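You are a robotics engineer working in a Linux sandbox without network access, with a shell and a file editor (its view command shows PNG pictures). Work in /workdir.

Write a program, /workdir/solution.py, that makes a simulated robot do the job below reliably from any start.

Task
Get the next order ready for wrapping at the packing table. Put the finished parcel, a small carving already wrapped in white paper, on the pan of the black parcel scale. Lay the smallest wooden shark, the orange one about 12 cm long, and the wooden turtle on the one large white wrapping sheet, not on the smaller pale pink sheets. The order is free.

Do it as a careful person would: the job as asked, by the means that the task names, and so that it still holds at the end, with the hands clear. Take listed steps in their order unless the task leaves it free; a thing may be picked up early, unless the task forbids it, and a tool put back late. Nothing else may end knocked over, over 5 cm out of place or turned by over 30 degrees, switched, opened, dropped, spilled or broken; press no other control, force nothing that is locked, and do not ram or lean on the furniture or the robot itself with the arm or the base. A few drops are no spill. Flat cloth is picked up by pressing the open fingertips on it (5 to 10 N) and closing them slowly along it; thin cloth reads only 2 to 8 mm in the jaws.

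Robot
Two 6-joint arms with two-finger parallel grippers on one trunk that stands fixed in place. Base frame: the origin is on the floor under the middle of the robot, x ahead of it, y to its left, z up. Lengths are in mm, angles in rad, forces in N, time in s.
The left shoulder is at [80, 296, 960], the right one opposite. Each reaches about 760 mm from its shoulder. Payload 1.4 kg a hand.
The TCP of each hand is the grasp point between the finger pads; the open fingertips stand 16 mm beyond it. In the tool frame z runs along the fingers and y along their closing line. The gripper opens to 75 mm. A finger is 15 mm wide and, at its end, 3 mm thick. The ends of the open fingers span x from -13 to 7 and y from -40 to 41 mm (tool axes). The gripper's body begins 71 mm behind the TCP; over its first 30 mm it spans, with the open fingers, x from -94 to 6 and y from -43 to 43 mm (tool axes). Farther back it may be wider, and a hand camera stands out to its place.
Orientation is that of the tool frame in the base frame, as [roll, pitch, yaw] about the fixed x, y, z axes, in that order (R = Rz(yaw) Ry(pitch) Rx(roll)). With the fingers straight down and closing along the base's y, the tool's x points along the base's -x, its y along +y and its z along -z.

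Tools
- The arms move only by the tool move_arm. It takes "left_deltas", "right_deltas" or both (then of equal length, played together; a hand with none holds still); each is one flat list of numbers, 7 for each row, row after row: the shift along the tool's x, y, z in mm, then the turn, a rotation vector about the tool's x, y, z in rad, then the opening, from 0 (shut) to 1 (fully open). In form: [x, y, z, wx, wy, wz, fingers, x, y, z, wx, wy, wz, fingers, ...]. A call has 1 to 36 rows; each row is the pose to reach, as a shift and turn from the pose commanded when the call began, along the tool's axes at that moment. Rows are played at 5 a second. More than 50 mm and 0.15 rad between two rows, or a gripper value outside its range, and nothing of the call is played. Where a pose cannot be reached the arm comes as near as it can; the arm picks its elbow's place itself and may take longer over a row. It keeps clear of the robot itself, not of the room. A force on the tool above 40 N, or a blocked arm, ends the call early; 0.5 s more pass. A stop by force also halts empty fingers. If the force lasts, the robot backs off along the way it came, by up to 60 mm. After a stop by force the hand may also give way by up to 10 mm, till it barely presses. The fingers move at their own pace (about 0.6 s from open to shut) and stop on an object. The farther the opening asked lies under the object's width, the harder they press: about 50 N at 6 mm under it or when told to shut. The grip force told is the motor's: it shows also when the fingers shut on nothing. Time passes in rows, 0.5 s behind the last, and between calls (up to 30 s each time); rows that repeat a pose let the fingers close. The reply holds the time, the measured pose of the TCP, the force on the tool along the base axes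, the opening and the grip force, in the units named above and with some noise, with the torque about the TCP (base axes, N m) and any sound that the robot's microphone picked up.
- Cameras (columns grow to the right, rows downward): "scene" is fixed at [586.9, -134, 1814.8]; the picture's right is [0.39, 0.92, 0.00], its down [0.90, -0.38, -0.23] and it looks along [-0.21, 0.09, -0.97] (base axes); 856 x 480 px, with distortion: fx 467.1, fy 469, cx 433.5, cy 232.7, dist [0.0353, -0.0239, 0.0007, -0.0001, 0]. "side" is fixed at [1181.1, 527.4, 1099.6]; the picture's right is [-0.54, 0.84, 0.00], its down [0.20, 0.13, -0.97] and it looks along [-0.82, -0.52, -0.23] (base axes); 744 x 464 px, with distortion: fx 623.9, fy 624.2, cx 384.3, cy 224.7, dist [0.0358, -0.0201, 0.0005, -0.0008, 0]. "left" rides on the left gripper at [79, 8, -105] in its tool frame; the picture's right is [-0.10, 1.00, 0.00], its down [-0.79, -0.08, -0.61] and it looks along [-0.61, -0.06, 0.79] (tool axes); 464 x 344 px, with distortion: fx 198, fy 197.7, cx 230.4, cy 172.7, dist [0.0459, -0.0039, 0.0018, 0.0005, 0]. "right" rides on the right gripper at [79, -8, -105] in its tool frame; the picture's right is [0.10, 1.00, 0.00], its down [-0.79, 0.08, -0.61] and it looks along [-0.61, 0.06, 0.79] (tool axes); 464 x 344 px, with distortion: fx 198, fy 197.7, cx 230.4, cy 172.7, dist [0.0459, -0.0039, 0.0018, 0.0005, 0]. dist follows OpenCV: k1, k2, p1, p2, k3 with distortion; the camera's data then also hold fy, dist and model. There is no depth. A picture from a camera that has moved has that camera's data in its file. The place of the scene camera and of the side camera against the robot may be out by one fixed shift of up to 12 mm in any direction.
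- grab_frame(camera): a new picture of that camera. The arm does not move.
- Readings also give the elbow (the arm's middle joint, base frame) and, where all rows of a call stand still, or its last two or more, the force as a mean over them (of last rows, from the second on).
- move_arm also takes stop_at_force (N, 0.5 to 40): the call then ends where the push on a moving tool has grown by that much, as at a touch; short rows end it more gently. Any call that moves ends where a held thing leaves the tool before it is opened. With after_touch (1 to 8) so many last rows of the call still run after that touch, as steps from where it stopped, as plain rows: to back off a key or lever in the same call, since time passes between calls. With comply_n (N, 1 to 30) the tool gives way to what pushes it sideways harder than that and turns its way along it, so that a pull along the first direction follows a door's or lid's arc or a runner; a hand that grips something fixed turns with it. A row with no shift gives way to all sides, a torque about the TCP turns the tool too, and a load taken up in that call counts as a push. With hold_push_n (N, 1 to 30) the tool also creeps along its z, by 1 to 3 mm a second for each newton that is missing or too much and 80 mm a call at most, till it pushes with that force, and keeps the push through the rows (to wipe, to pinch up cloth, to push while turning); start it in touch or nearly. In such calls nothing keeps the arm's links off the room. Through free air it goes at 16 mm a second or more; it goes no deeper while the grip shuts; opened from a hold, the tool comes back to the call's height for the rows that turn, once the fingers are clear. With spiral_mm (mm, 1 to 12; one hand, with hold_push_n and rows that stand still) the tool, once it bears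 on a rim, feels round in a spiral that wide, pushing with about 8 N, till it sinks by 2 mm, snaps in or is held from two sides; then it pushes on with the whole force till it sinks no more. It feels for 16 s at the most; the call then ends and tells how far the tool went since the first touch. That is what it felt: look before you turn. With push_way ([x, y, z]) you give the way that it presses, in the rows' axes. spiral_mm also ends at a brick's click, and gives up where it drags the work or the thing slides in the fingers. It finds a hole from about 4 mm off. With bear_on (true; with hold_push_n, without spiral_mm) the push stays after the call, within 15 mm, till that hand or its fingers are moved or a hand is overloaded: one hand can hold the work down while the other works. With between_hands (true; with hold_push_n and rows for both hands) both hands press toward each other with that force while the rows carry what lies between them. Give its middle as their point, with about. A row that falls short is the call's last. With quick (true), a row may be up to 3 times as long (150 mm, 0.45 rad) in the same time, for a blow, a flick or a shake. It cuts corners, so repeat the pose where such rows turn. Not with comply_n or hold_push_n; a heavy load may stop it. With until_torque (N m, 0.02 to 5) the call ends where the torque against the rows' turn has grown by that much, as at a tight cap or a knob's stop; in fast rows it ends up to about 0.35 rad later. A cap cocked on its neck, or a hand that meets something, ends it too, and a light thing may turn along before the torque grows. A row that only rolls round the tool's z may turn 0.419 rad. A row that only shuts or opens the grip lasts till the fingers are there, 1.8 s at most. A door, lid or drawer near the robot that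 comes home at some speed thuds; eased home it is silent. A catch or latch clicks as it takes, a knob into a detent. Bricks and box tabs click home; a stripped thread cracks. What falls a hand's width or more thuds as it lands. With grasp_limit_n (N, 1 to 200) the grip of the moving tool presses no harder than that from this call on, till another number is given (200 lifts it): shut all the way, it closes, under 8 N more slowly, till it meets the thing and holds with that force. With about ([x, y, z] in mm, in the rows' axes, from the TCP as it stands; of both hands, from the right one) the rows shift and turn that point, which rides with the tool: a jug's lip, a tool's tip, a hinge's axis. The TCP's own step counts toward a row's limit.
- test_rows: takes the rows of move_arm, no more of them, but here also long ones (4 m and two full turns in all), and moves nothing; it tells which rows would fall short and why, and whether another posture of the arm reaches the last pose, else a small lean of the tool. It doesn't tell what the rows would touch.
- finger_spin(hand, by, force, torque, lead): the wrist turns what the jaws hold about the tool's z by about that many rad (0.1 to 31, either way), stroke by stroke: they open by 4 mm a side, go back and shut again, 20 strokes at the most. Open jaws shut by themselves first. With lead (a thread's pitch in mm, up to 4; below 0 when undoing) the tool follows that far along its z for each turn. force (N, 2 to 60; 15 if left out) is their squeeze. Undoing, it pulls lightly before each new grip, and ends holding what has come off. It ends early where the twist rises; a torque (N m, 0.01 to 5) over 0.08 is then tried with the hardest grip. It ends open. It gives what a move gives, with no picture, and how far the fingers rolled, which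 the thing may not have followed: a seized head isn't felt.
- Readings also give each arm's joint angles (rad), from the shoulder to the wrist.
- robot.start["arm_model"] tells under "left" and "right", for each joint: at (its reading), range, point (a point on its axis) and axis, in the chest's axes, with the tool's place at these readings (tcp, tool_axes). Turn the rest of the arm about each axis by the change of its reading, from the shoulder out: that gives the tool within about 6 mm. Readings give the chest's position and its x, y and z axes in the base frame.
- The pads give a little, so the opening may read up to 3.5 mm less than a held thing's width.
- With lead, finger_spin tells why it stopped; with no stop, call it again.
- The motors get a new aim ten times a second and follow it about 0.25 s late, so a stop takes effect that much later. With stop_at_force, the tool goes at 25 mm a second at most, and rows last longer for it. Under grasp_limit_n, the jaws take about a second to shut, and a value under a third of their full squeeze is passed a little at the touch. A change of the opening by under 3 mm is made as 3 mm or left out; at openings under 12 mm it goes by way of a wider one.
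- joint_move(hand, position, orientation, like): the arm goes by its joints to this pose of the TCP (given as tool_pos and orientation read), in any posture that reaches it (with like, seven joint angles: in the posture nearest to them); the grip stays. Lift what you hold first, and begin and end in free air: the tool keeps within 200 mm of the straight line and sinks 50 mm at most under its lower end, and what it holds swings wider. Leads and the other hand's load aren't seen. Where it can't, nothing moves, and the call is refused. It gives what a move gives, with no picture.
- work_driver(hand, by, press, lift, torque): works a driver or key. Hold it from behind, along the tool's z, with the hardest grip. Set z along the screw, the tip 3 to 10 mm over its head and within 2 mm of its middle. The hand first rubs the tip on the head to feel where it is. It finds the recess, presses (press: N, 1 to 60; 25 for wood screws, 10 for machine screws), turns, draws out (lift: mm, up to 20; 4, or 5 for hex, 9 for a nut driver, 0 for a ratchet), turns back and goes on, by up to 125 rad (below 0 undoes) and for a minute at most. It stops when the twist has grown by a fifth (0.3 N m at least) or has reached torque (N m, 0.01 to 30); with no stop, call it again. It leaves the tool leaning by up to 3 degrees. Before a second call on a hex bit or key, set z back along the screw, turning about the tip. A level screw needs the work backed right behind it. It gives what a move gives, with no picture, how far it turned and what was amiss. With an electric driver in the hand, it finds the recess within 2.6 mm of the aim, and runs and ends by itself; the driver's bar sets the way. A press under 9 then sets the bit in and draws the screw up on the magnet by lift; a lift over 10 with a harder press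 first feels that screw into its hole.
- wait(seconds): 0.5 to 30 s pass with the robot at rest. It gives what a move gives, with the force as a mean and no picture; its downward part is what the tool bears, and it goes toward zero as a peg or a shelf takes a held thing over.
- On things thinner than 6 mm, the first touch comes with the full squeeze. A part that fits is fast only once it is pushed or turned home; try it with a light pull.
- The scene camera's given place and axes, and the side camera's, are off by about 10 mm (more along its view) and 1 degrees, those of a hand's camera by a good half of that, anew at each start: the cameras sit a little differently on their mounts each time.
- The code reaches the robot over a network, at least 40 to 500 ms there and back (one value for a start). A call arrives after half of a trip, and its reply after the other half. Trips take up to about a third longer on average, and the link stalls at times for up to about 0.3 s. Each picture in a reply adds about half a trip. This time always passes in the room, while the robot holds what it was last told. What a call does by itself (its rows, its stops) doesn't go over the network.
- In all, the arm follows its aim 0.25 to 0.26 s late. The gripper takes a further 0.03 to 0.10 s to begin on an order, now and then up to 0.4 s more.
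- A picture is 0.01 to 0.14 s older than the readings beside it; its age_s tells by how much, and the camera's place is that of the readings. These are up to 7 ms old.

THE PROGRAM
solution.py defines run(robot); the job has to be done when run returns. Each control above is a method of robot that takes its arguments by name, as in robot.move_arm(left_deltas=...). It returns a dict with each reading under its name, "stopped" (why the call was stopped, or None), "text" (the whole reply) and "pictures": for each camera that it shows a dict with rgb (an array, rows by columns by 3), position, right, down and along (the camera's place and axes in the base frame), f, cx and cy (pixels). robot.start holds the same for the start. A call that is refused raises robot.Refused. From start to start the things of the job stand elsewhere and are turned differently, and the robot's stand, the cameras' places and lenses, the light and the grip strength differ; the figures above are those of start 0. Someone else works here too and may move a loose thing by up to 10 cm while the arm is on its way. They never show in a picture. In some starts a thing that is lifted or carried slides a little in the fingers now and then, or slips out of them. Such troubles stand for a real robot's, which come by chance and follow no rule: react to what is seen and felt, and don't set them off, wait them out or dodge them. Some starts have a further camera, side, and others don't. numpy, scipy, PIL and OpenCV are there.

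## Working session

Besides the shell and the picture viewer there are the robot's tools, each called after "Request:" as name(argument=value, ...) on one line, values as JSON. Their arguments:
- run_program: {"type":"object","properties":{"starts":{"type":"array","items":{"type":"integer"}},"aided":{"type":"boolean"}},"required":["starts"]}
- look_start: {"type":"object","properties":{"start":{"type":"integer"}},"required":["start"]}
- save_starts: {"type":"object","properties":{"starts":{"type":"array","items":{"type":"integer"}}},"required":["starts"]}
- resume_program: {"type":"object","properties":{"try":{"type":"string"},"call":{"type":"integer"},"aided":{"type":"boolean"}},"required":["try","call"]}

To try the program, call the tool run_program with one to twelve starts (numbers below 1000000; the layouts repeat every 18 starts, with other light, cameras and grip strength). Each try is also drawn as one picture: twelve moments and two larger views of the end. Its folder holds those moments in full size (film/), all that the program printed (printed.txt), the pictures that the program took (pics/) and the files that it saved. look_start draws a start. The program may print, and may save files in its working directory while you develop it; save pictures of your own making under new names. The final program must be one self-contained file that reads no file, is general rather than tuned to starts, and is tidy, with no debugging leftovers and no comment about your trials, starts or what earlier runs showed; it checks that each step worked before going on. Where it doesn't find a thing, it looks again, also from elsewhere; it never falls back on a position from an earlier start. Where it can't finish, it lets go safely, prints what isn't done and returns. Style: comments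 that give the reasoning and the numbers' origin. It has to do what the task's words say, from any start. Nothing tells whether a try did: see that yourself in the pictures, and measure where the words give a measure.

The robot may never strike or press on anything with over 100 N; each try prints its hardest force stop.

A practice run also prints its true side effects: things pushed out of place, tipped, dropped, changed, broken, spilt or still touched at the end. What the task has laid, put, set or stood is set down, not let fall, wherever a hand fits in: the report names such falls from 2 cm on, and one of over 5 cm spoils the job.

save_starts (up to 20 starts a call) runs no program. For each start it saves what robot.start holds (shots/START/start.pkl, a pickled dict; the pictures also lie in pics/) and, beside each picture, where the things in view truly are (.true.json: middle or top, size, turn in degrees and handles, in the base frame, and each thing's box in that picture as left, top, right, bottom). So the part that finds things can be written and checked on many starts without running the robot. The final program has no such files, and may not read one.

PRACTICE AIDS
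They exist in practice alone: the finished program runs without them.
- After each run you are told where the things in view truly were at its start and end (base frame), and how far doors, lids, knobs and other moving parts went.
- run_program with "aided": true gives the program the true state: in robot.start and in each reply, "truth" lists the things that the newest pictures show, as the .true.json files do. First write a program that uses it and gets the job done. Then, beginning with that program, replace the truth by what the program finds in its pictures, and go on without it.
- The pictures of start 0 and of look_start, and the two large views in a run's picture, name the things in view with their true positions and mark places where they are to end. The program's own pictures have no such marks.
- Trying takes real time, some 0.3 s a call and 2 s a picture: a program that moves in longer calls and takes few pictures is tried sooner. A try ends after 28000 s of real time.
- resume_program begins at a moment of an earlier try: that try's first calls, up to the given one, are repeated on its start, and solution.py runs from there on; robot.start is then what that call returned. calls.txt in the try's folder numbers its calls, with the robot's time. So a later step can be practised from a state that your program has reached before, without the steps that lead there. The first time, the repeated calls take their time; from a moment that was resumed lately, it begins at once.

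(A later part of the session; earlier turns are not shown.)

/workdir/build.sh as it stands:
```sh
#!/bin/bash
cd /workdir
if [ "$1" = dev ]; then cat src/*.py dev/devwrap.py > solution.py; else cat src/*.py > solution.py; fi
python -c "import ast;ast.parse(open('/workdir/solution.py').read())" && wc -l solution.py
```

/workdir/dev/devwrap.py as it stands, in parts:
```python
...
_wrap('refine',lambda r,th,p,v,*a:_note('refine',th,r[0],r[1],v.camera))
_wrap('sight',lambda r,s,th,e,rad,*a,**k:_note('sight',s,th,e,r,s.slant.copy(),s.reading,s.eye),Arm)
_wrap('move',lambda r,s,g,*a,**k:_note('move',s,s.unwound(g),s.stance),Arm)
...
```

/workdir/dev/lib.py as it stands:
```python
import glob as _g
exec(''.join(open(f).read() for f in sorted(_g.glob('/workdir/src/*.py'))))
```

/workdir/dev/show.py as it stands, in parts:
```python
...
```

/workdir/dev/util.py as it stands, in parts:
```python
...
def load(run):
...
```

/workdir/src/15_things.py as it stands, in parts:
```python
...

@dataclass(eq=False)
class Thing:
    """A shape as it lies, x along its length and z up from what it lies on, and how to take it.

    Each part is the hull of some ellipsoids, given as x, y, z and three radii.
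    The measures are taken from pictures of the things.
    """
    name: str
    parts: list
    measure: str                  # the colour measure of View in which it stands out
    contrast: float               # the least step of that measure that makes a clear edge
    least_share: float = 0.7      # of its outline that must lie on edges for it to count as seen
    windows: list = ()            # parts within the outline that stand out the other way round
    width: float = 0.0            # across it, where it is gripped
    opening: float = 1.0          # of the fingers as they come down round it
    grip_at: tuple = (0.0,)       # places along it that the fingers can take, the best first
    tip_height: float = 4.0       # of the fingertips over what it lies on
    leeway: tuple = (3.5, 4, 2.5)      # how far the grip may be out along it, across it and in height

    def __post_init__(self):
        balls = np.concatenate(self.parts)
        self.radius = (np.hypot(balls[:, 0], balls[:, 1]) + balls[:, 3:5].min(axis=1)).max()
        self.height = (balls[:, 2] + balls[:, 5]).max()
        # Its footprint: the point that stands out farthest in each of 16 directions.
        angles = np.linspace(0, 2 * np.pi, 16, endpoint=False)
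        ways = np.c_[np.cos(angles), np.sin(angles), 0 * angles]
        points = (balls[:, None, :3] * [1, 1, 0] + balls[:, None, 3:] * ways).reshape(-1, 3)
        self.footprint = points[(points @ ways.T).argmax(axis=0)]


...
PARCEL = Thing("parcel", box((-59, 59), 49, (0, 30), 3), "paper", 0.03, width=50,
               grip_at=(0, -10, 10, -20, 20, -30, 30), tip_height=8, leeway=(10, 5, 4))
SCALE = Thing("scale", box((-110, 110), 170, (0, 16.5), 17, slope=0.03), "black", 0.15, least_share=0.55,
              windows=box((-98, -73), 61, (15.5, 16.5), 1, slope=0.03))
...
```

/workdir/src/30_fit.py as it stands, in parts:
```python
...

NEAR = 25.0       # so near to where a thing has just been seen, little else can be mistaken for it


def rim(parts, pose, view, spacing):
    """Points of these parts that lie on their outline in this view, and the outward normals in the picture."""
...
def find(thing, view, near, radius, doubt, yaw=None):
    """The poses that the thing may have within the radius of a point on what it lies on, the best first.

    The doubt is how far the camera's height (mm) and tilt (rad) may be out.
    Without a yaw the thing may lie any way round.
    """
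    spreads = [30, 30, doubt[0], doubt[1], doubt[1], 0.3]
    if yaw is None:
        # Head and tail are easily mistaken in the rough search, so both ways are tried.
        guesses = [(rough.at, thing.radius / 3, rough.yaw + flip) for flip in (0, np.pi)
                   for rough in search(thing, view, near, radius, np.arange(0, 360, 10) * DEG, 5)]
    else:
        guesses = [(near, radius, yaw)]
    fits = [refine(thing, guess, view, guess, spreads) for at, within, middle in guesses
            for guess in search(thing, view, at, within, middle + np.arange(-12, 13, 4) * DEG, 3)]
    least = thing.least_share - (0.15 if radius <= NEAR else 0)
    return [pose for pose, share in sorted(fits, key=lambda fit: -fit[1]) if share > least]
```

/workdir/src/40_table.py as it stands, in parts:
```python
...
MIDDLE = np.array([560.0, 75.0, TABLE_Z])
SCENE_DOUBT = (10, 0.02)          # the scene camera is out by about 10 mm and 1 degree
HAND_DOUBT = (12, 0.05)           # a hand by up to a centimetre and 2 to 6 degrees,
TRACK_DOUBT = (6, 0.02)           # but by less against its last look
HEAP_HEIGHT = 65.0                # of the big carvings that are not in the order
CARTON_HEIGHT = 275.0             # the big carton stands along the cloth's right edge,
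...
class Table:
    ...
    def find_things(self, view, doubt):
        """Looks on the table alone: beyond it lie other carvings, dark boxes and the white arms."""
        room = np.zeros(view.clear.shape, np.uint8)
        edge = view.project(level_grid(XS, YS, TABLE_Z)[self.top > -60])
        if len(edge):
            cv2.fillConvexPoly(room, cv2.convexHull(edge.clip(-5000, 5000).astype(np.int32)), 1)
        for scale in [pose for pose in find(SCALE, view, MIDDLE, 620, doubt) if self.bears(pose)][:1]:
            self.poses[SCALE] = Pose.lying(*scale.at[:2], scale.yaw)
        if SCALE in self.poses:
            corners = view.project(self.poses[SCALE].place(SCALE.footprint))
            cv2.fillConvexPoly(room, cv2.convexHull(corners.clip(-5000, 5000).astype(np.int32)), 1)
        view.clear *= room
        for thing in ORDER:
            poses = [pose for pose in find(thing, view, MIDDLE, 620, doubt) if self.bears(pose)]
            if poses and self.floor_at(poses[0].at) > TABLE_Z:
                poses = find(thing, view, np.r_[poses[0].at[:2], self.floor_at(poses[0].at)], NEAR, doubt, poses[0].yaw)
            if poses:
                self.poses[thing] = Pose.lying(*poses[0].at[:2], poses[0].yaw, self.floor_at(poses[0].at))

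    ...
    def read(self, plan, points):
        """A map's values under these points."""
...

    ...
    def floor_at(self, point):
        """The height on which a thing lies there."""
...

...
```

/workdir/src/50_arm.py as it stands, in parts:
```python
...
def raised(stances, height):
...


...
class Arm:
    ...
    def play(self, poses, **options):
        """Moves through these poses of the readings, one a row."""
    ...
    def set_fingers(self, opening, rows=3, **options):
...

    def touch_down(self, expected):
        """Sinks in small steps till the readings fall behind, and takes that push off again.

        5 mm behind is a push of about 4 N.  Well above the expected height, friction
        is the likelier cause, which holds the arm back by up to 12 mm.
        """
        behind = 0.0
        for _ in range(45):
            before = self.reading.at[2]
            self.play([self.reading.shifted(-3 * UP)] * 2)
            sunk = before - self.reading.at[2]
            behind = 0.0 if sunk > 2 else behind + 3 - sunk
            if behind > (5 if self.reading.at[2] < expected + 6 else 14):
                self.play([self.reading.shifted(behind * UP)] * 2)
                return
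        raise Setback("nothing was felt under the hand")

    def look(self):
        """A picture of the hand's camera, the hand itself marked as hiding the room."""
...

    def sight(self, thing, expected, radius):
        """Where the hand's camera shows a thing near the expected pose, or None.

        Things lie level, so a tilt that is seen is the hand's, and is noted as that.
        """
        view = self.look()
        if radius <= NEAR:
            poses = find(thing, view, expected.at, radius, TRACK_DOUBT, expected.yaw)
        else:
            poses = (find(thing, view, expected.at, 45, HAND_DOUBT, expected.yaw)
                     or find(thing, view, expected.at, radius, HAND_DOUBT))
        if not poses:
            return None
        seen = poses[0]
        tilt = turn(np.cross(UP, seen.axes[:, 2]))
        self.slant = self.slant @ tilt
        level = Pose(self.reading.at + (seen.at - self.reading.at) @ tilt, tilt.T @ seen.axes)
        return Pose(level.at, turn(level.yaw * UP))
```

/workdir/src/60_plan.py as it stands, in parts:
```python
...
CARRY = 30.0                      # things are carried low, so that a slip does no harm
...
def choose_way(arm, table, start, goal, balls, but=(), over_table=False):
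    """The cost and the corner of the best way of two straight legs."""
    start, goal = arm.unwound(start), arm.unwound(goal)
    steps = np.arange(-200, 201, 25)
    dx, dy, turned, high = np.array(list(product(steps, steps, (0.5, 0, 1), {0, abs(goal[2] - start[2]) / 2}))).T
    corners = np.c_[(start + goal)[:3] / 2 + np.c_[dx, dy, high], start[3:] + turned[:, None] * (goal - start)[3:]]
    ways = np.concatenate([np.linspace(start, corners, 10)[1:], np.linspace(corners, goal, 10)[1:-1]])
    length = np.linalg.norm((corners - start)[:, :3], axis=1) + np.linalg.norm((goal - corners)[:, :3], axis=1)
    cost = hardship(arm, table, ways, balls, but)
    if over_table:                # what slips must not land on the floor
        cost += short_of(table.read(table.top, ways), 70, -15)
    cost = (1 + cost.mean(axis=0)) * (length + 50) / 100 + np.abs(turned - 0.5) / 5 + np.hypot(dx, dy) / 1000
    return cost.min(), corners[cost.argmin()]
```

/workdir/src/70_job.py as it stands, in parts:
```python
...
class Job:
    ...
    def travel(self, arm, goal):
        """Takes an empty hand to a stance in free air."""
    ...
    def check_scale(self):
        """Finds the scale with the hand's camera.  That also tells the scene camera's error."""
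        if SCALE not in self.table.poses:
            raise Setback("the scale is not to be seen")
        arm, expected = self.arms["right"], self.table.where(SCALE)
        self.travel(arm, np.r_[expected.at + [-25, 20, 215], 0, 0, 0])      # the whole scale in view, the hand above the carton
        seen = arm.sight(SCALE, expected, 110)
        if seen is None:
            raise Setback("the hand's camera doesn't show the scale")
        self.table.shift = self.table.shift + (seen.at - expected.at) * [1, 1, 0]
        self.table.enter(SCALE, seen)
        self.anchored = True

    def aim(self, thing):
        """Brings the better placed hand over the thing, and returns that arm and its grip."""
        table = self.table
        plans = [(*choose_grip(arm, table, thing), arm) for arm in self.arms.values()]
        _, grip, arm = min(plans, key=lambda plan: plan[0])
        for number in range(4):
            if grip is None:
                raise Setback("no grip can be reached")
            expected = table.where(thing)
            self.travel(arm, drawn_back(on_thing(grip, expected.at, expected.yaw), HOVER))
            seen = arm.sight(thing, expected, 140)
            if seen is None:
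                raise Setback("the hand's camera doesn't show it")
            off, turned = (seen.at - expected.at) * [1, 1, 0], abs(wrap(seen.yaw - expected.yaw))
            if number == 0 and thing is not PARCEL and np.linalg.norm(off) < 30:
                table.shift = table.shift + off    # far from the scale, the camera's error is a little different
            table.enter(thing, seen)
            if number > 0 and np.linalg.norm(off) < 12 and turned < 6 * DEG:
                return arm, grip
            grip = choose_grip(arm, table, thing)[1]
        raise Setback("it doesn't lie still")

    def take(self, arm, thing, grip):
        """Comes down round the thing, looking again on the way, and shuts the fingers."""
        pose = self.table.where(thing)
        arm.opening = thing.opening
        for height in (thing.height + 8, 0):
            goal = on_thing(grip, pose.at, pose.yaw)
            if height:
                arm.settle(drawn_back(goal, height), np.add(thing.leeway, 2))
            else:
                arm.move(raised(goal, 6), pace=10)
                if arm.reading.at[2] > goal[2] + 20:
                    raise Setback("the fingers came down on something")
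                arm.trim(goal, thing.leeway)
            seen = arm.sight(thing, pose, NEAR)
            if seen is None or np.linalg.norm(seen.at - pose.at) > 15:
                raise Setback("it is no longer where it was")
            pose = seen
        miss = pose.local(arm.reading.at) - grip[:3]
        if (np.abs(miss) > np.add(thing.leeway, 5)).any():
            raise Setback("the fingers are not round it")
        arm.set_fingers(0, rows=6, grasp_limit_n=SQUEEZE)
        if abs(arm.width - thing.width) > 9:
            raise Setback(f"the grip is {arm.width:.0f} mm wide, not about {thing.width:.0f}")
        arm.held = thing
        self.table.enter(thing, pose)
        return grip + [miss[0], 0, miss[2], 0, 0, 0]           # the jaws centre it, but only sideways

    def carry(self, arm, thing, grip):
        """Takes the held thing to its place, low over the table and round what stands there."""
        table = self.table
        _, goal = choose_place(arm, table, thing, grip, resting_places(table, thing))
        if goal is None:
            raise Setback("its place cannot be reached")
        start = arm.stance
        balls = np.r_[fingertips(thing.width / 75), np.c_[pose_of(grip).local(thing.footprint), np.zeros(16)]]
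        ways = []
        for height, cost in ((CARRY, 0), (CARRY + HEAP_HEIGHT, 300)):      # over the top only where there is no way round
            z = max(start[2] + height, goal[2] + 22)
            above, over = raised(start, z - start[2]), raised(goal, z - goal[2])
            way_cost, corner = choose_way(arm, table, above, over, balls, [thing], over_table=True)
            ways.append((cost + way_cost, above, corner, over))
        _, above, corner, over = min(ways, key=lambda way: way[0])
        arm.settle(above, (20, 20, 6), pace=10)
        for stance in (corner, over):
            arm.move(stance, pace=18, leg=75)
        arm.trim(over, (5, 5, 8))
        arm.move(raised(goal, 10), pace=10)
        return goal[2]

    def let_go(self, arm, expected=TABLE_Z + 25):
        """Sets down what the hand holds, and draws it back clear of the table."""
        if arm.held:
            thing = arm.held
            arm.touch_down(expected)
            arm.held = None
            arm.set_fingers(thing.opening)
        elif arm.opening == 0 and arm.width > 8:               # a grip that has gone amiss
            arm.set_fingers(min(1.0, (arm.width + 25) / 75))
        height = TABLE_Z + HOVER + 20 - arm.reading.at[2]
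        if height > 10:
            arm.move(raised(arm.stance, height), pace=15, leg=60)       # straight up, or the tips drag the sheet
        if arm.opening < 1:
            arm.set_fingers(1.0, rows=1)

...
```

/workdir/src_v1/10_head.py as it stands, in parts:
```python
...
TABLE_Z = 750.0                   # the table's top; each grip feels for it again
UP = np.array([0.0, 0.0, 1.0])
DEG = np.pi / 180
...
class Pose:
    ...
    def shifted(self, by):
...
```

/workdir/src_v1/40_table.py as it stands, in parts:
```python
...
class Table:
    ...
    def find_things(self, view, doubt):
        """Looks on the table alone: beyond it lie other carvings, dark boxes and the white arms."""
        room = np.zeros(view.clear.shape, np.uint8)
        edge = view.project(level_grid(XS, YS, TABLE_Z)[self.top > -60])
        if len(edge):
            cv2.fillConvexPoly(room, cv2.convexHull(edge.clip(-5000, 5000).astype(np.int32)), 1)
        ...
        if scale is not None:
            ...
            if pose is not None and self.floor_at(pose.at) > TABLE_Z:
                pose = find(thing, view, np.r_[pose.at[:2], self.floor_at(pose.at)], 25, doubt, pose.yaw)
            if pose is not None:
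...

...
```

```bash
cd /workdir; python dev/tell.py 008_start3 calls,sight 52 59 | cut -c1-150; python dev/tell.py 008_start3 calls 72 81 | cut -c1-130; echo; python dev/tell.py 008_start6 calls 69 77 | cut -c1-130; echo;  python dev/tell.py 008_start7 calls 101 109 | cut -c1-130; python dev/tell.py 008_start3 sight 0 20 | cut -c1-150; python dev/show.py dev/a.png '<0.8' 008_start0 008_start1 008_start3 008_start4 008_start6 008_start7
```

```text
52 98.6 l move<travel<aim 2 [425.6 327.7 864.3] F [-1.2 -1.3  0.9] w 75.1  
53 sight shark exp [459.3 323.8 748.2] 171.4 seen [459.7 324.8 748.5] 171.7 0.94 slant [-0.2 -1.4] 0.66 true [468.0, 316.0] 167.0
54 101.4 l move<settle<take 5 [444.6 327.5 819.7] F [-1.8 -0.5  0.9] w 53.1  
55 sight shark exp [459.7 324.8 748.5] 171.7 seen [462.6 323.1 746.9] 171.6 0.96 slant [-0.1 -1.5] true [468.0, 316.0] 167.0
56 104.3 l move<take<put_in_place 6 [456.2 324.9 770.8] F [-4.  -0.6  1.4] w 53.1  
57 105.7 l trim<take<put_in_place 2 [462.  323.9 768.5] F [-3.2 -0.2  1.6] w 53.1  
58 sight shark exp [462.6 323.1 746.9] 171.6 seen [465.3 322.8 746.1] 171.6 0.89 slant [-0.5 -1.9] true [468.0, 316.0] 167.0
59 110.4 l set_fingers<take<put_in_place 6 [464.5 323.6 768.8] F [-2.9  0.7  0.7] w 22.0  
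72 132.2 l touch_down<let_go<put_in_place 2 [505.8   3.5 775.7] F [-0.8  0.2  2.1] w 21.8  
73 133.6 l touch_down<let_go<put_in_place 2 [506.    3.5 772.3] F [-0.4  0.5  2.1] w 21.8  
74 135.0 l touch_down<let_go<put_in_place 2 [505.7   3.8 770.8] F [ 1.7 -1.3  1.4] w 21.8  
75 136.5 l touch_down<let_go<put_in_place 2 [506.    3.9 770.4] F [ 2.4 -0.7  2.8] w 21.8  
76 137.9 l touch_down<let_go<put_in_place 2 [505.8   3.5 770.3] F [ 0.5 -0.9  3.8] w 21.8  
77 139.2 l touch_down<let_go<put_in_place 2 [505.8   3.4 770.7] F [ 0.7 -0.1  2.2] w 21.8  
78 141.0 l set_fingers<let_go<put_in_place 3 [508.3   2.2 770.9] F [ 3.2 -1.5  1.4] w 52.8  
79 143.0 l move<let_go<put_in_place 5 [502.4   6.6 806.5] F [ 0.3  0.4 -2.9] w 52.8  
80 144.9 l move<let_go<put_in_place 4 [509.3   2.3 862.8] F [ 0.2  0.  -1.9] w 52.8  
81 146.4 l set_fingers<let_go<put_in_place 1 [509.2   2.1 865. ] F [ 5.1 -3.5 -0.2] w 74.8  

69 122.3 l touch_down<let_go<put_in_place 2 [459.2   2.2 772.1] F [ 0.6 -0.7  1.4] w 22.3  
70 123.6 l touch_down<let_go<put_in_place 2 [459.4   2.  769.8] F [-0.6 -1.4  1.8] w 22.3  
71 124.8 l touch_down<let_go<put_in_place 2 [459.3   2.2 768.7] F [ 0.7 -1.6  2.3] w 22.3  
72 126.2 l touch_down<let_go<put_in_place 2 [459.4   2.  768.6] F [-2.7  0.5  3.7] w 22.3  
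73 127.5 l touch_down<let_go<put_in_place 2 [459.4   2.1 768.4] F [-1.   0.   4.8] w 22.3  
74 128.8 l touch_down<let_go<put_in_place 2 [459.5   2.  768.7] F [-0.5  0.1  2. ] w 22.3  
75 130.4 l set_fingers<let_go<put_in_place 3 [462.8   0.5 768.7] F [ 1.8 -1.4  1.7] w 52.4  
76 132.3 l move<let_go<put_in_place 5 [455.5   5.2 805.9] F [-5.7  3.  -1.7] w 52.4  
77 134.0 l move<let_go<put_in_place 4 [463.1   0.4 866.1] F [ 0.4 -0.3 -1.3] w 52.4  

101 149.0 l touch_down<let_go<put_in_place 2 [563.3 155.7 773.2] F [-1.1  0.1  1.7] w 45.4  
102 150.0 l touch_down<let_go<put_in_place 2 [564.  155.9 769.7] F [ 0.4 -0.2  1.7] w 45.4  
103 150.9 l touch_down<let_go<put_in_place 2 [564.6 156.  767.6] F [-0.5 -0.3  1.9] w 45.4  
104 151.9 l touch_down<let_go<put_in_place 2 [565.2 155.1 767.3] F [0.5 0.1 2.5] w 45.4  
105 153.3 l touch_down<let_go<put_in_place 2 [566.8 153.7 766.9] F [-3.3  1.3  4.6] w 45.4  
106 154.2 l touch_down<let_go<put_in_place 2 [566.9 154.1 767.3] F [-2.8  1.4  1.8] w 45.4  
107 155.6 l set_fingers<let_go<put_in_place 3 [567.4 155.3 767.3] F [-4.9  0.3  1.6] w 69.3  
108 157.2 l move<let_go<put_in_place 5 [560.  157.3 804.9] F [ 0.7 -0.4 -2.7] w 69.3  
109 158.5 l move<let_go<put_in_place 4 [567.6 154.6 865.8] F [-6.4  2.  -1.9] w 69.3  
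8 sight scale exp [ 429.7 -316.4  750. ] 0.3 seen [ 417.2 -303.   762.9] 6.2 0.90 slant [-1.2 -0.8] 0.42 true [430.0, -300.0] -90.0
11 sight parcel exp [ 615.9 -240.6  750. ] -1.1 seen [ 639.8 -233.7  746.9] 4.1 0.92 slant [-1.4  0.4] 0.68 true [635.0, -240.0] 179.0
13 sight parcel exp [ 639.8 -233.7  746.9] 4.1 seen [ 640.6 -234.   746. ] 4.0 0.89 slant [-1.6 -0.3] 0.69 true [635.0, -240.0] 179.0
16 sight parcel exp [ 640.6 -234.   746. ] 4.0 seen [ 640.9 -238.1  744.3] 3.3 0.87 slant [-1.9 -0.1] 0.66 true [635.0, -240.0] 179.0
18 sight parcel exp [ 640.9 -238.1  744.3] 3.3 seen [ 639.5 -238.   744.8] 4.2 0.80 slant [-2.1  1.4] 0.64 true [635.0, -240.0] 179.0
```

View /workdir/dev/a.png

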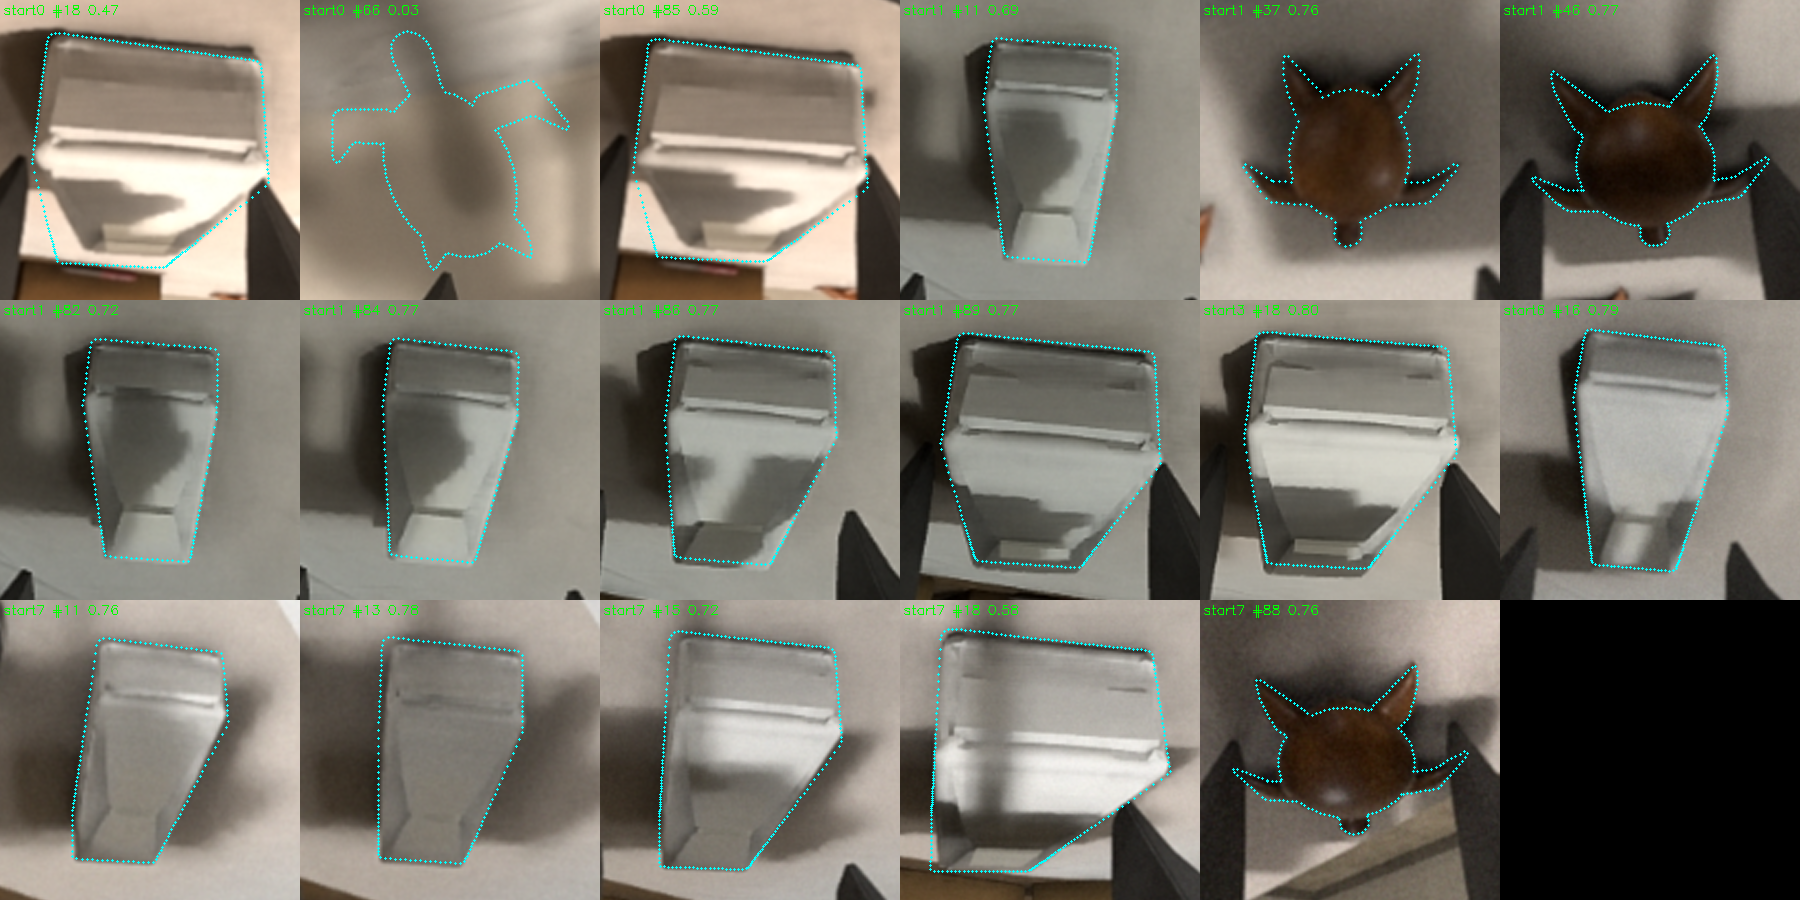

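```bash
cd /workdir; cat > dev/ed.py <<'E'
def sub(f,a,b):
    import glob
    f=glob.glob(f'/workdir/src/{f}*')[0]
    s=open(f).read(); assert s.count(a)==1,(f,a,s.count(a)); open(f,'w').write(s.replace(a,b))
E
python - <<'E'
import sys;sys.path.insert(0,'dev')
from ed import sub
sub('30','''
NEAR = 25.0       # so near to where a thing has just been seen, little else can be mistaken for it

''','''
@dataclass
class Doubt:
    """How far a camera's height (mm) and tilt (rad) may be out, and how much less of an outline will do."""
    height: float
    tilt: float
    lenience: float = 0.0


SCENE_DOUBT = Doubt(10, 0.02)           # the scene camera is out by about 10 mm and 1 degree,
HAND_DOUBT = Doubt(12, 0.05)            # a hand by up to a centimetre and 2 to 6 degrees
# Where a thing is expected, or has just been seen, there is little to mistake for it.
AIM_DOUBT = Doubt(12, 0.05, 0.1)
TRACK_DOUBT = Doubt(6, 0.02, 0.25)

''')
sub('30','''    The doubt is how far the camera's height (mm) and tilt (rad) may be out.
''','')
sub('30','[30, 30, doubt[0], doubt[1], doubt[1], 0.3]','[30, 30, doubt.height, doubt.tilt, doubt.tilt, 0.3]')
sub('30','''    least = thing.least_share - (0.15 if radius <= NEAR else 0)
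    return [pose for pose, share in sorted(fits, key=lambda fit: -fit[1]) if share > least]
''','''    return [pose for pose, share in sorted(fits, key=lambda fit: -fit[1]) if share > thing.least_share - doubt.lenience]
''')
sub('40','''SCENE_DOUBT = (10, 0.02)          # the scene camera is out by about 10 mm and 1 degree
HAND_DOUBT = (12, 0.05)           # a hand by up to a centimetre and 2 to 6 degrees,
TRACK_DOUBT = (6, 0.02)           # but by less against its last look
''','')
sub('40','NEAR, doubt','25, doubt')
sub('50','def sight(self, thing, expected, radius):','def sight(self, thing, expected, tracking=False):')
sub('50','''        if radius <= NEAR:
            poses = find(thing, view, expected.at, radius, TRACK_DOUBT, expected.yaw)
        else:
            poses = (find(thing, view, expected.at, 45, HAND_DOUBT, expected.yaw)
                     or find(thing, view, expected.at, radius, HAND_DOUBT))
''','''        if tracking:
            poses = find(thing, view, expected.at, 20, TRACK_DOUBT, expected.yaw)
        else:                     # the scene camera is out by up to 5 cm, and someone may have moved it by 10 more
            poses = (find(thing, view, expected.at, 50, AIM_DOUBT, expected.yaw)
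                     or find(thing, view, expected.at, 150, HAND_DOUBT))
''')
sub('70','arm.sight(SCALE, expected, 110)','arm.sight(SCALE, expected)')
sub('70','arm.sight(thing, expected, 140)','arm.sight(thing, expected)')
sub('70','arm.sight(thing, pose, NEAR)','arm.sight(thing, pose, tracking=True)')
sub('70','''        self.travel(arm, np.r_[expected.at + [-25''','''        if not self.anchored:     # the fingers show best against the pale cloth and sheet, away from the carton
            self.travel(arm, np.r_[expected.at + [-25, 140, 215], 30 * DEG, 0, 0])
            arm.look()
        self.travel(arm, np.r_[expected.at + [-25''')
sub('70','''        for height, cost in ((CARRY, 0), (CARRY + HEAP_HEIGHT, 300)):      # over the top only where there is no way round
            z = max(start[2] + height, goal[2] + 22)
            above, over = raised(start, z - start[2]), raised(goal, z - goal[2])
            way_cost, corner = choose_way(arm, table, above, over, balls, [thing], over_table=True)
''','''        low, but = (CARRY + 6, (thing, SCALE)) if thing is PARCEL else (CARRY, (thing,))      # the scale is 20 mm high
        for height, cost in ((low, 0), (low + HEAP_HEIGHT, 300)):      # over the top only where there is no way round
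            above, over = (raised(end, TABLE_Z + height - table.floor_at(end[:3])) for end in (start, goal))
            way_cost, corner = choose_way(arm, table, above, over, balls, but, over_table=True)
''')
sub('70','''            thing = arm.held
            arm.touch_down(expected)
            arm.held = None
            arm.set_fingers(thing.opening)
        elif arm.opening == 0 and arm.width > 8:               # a grip that has gone amiss
            arm.set_fingers(min(1.0, (arm.width + 25) / 75))
''','''            arm.touch_down(expected)
            arm.held = None
        if arm.opening == 0 and arm.width > 8:
            arm.set_fingers(min(1.0, (arm.width + 20) / 75))               # no wider, for the tips may touch the sheet
''')
sub('50','self.play([self.reading.shifted(behind * UP)] * 2)','self.play([self.reading.shifted((behind + 3) * UP)] * 2)')
sub('15','tip_height: float = 4.0 ','tip_height: float = 5.0 ')
sub('60','{0, abs(goal[2] - start[2]) / 2}','{0, 0 if over_table else abs(goal[2] - start[2]) / 2}')
E
sed -i "s/lambda r,s,th,e,rad,\*a,\*\*k/lambda r,s,th,e,*a,**k/" dev/devwrap.py
cat > dev/track.py <<'E'
"""track.py prefix : what the truth tells of each run"""
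import sys,os;sys.path.insert(0,'/workdir/dev')
from util import *
NM={'wooden orange shark carving':'shark','wooden turtle carving':'turtle','carving wrapped in paper':'parcel','parcel scale':'scale','white wrapping sheet':'sheet'}
Z={'shark':768,'turtle':762,'parcel':766}
for d in sorted(glob.glob(f'/workdir/runs/{sys.argv[1]}*'),key=lambda d:(d.split('_start')[0],int(d.split('start')[-1]))):
    L=pickle.load(open(d+'/log.pkl','rb'));last={};top={};ev=[];first={}
    for i,(n,k,r) in enumerate(L):
        for t in r.get('truth',[]):
            if t['name'] not in NM: continue
            nm=NM[t['name']];v=np.array([*t['centre'],t.get('yaw',0),t.get('tilt',0)]).astype(int);first.setdefault(nm,v)
            if nm in Z: top[nm]=max(top.get(nm,0),int(v[2]-Z[nm]))
            if nm in last:
                o=last[nm];dd=np.linalg.norm((v-o)[:2]);held=nm in Z and 'carry' in r.get('stack','')
                if dd>12 and not held: ev.append(f'#{i} {nm} moved {o.tolist()}->{v.tolist()}')
                elif nm in Z and o[2]-v[2]>12 and 'left the tool' in (r.get('stopped') or '') or nm in Z and abs(v[4]-o[4])>20: ev.append(f'#{i} {nm} fell {o.tolist()}->{v.tolist()}')
            last[nm]=v
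    print(os.path.basename(d),'high',top,'pan miss',(last['parcel']-last['scale'])[:2]-[17,0],'sheet',(last['sheet']-first['sheet'])[:2],'scale',(last['scale']-first['scale'])[:2],*['\n    '+e for e in ev])
E
./build.sh dev
```

```text
1082 solution.py
```

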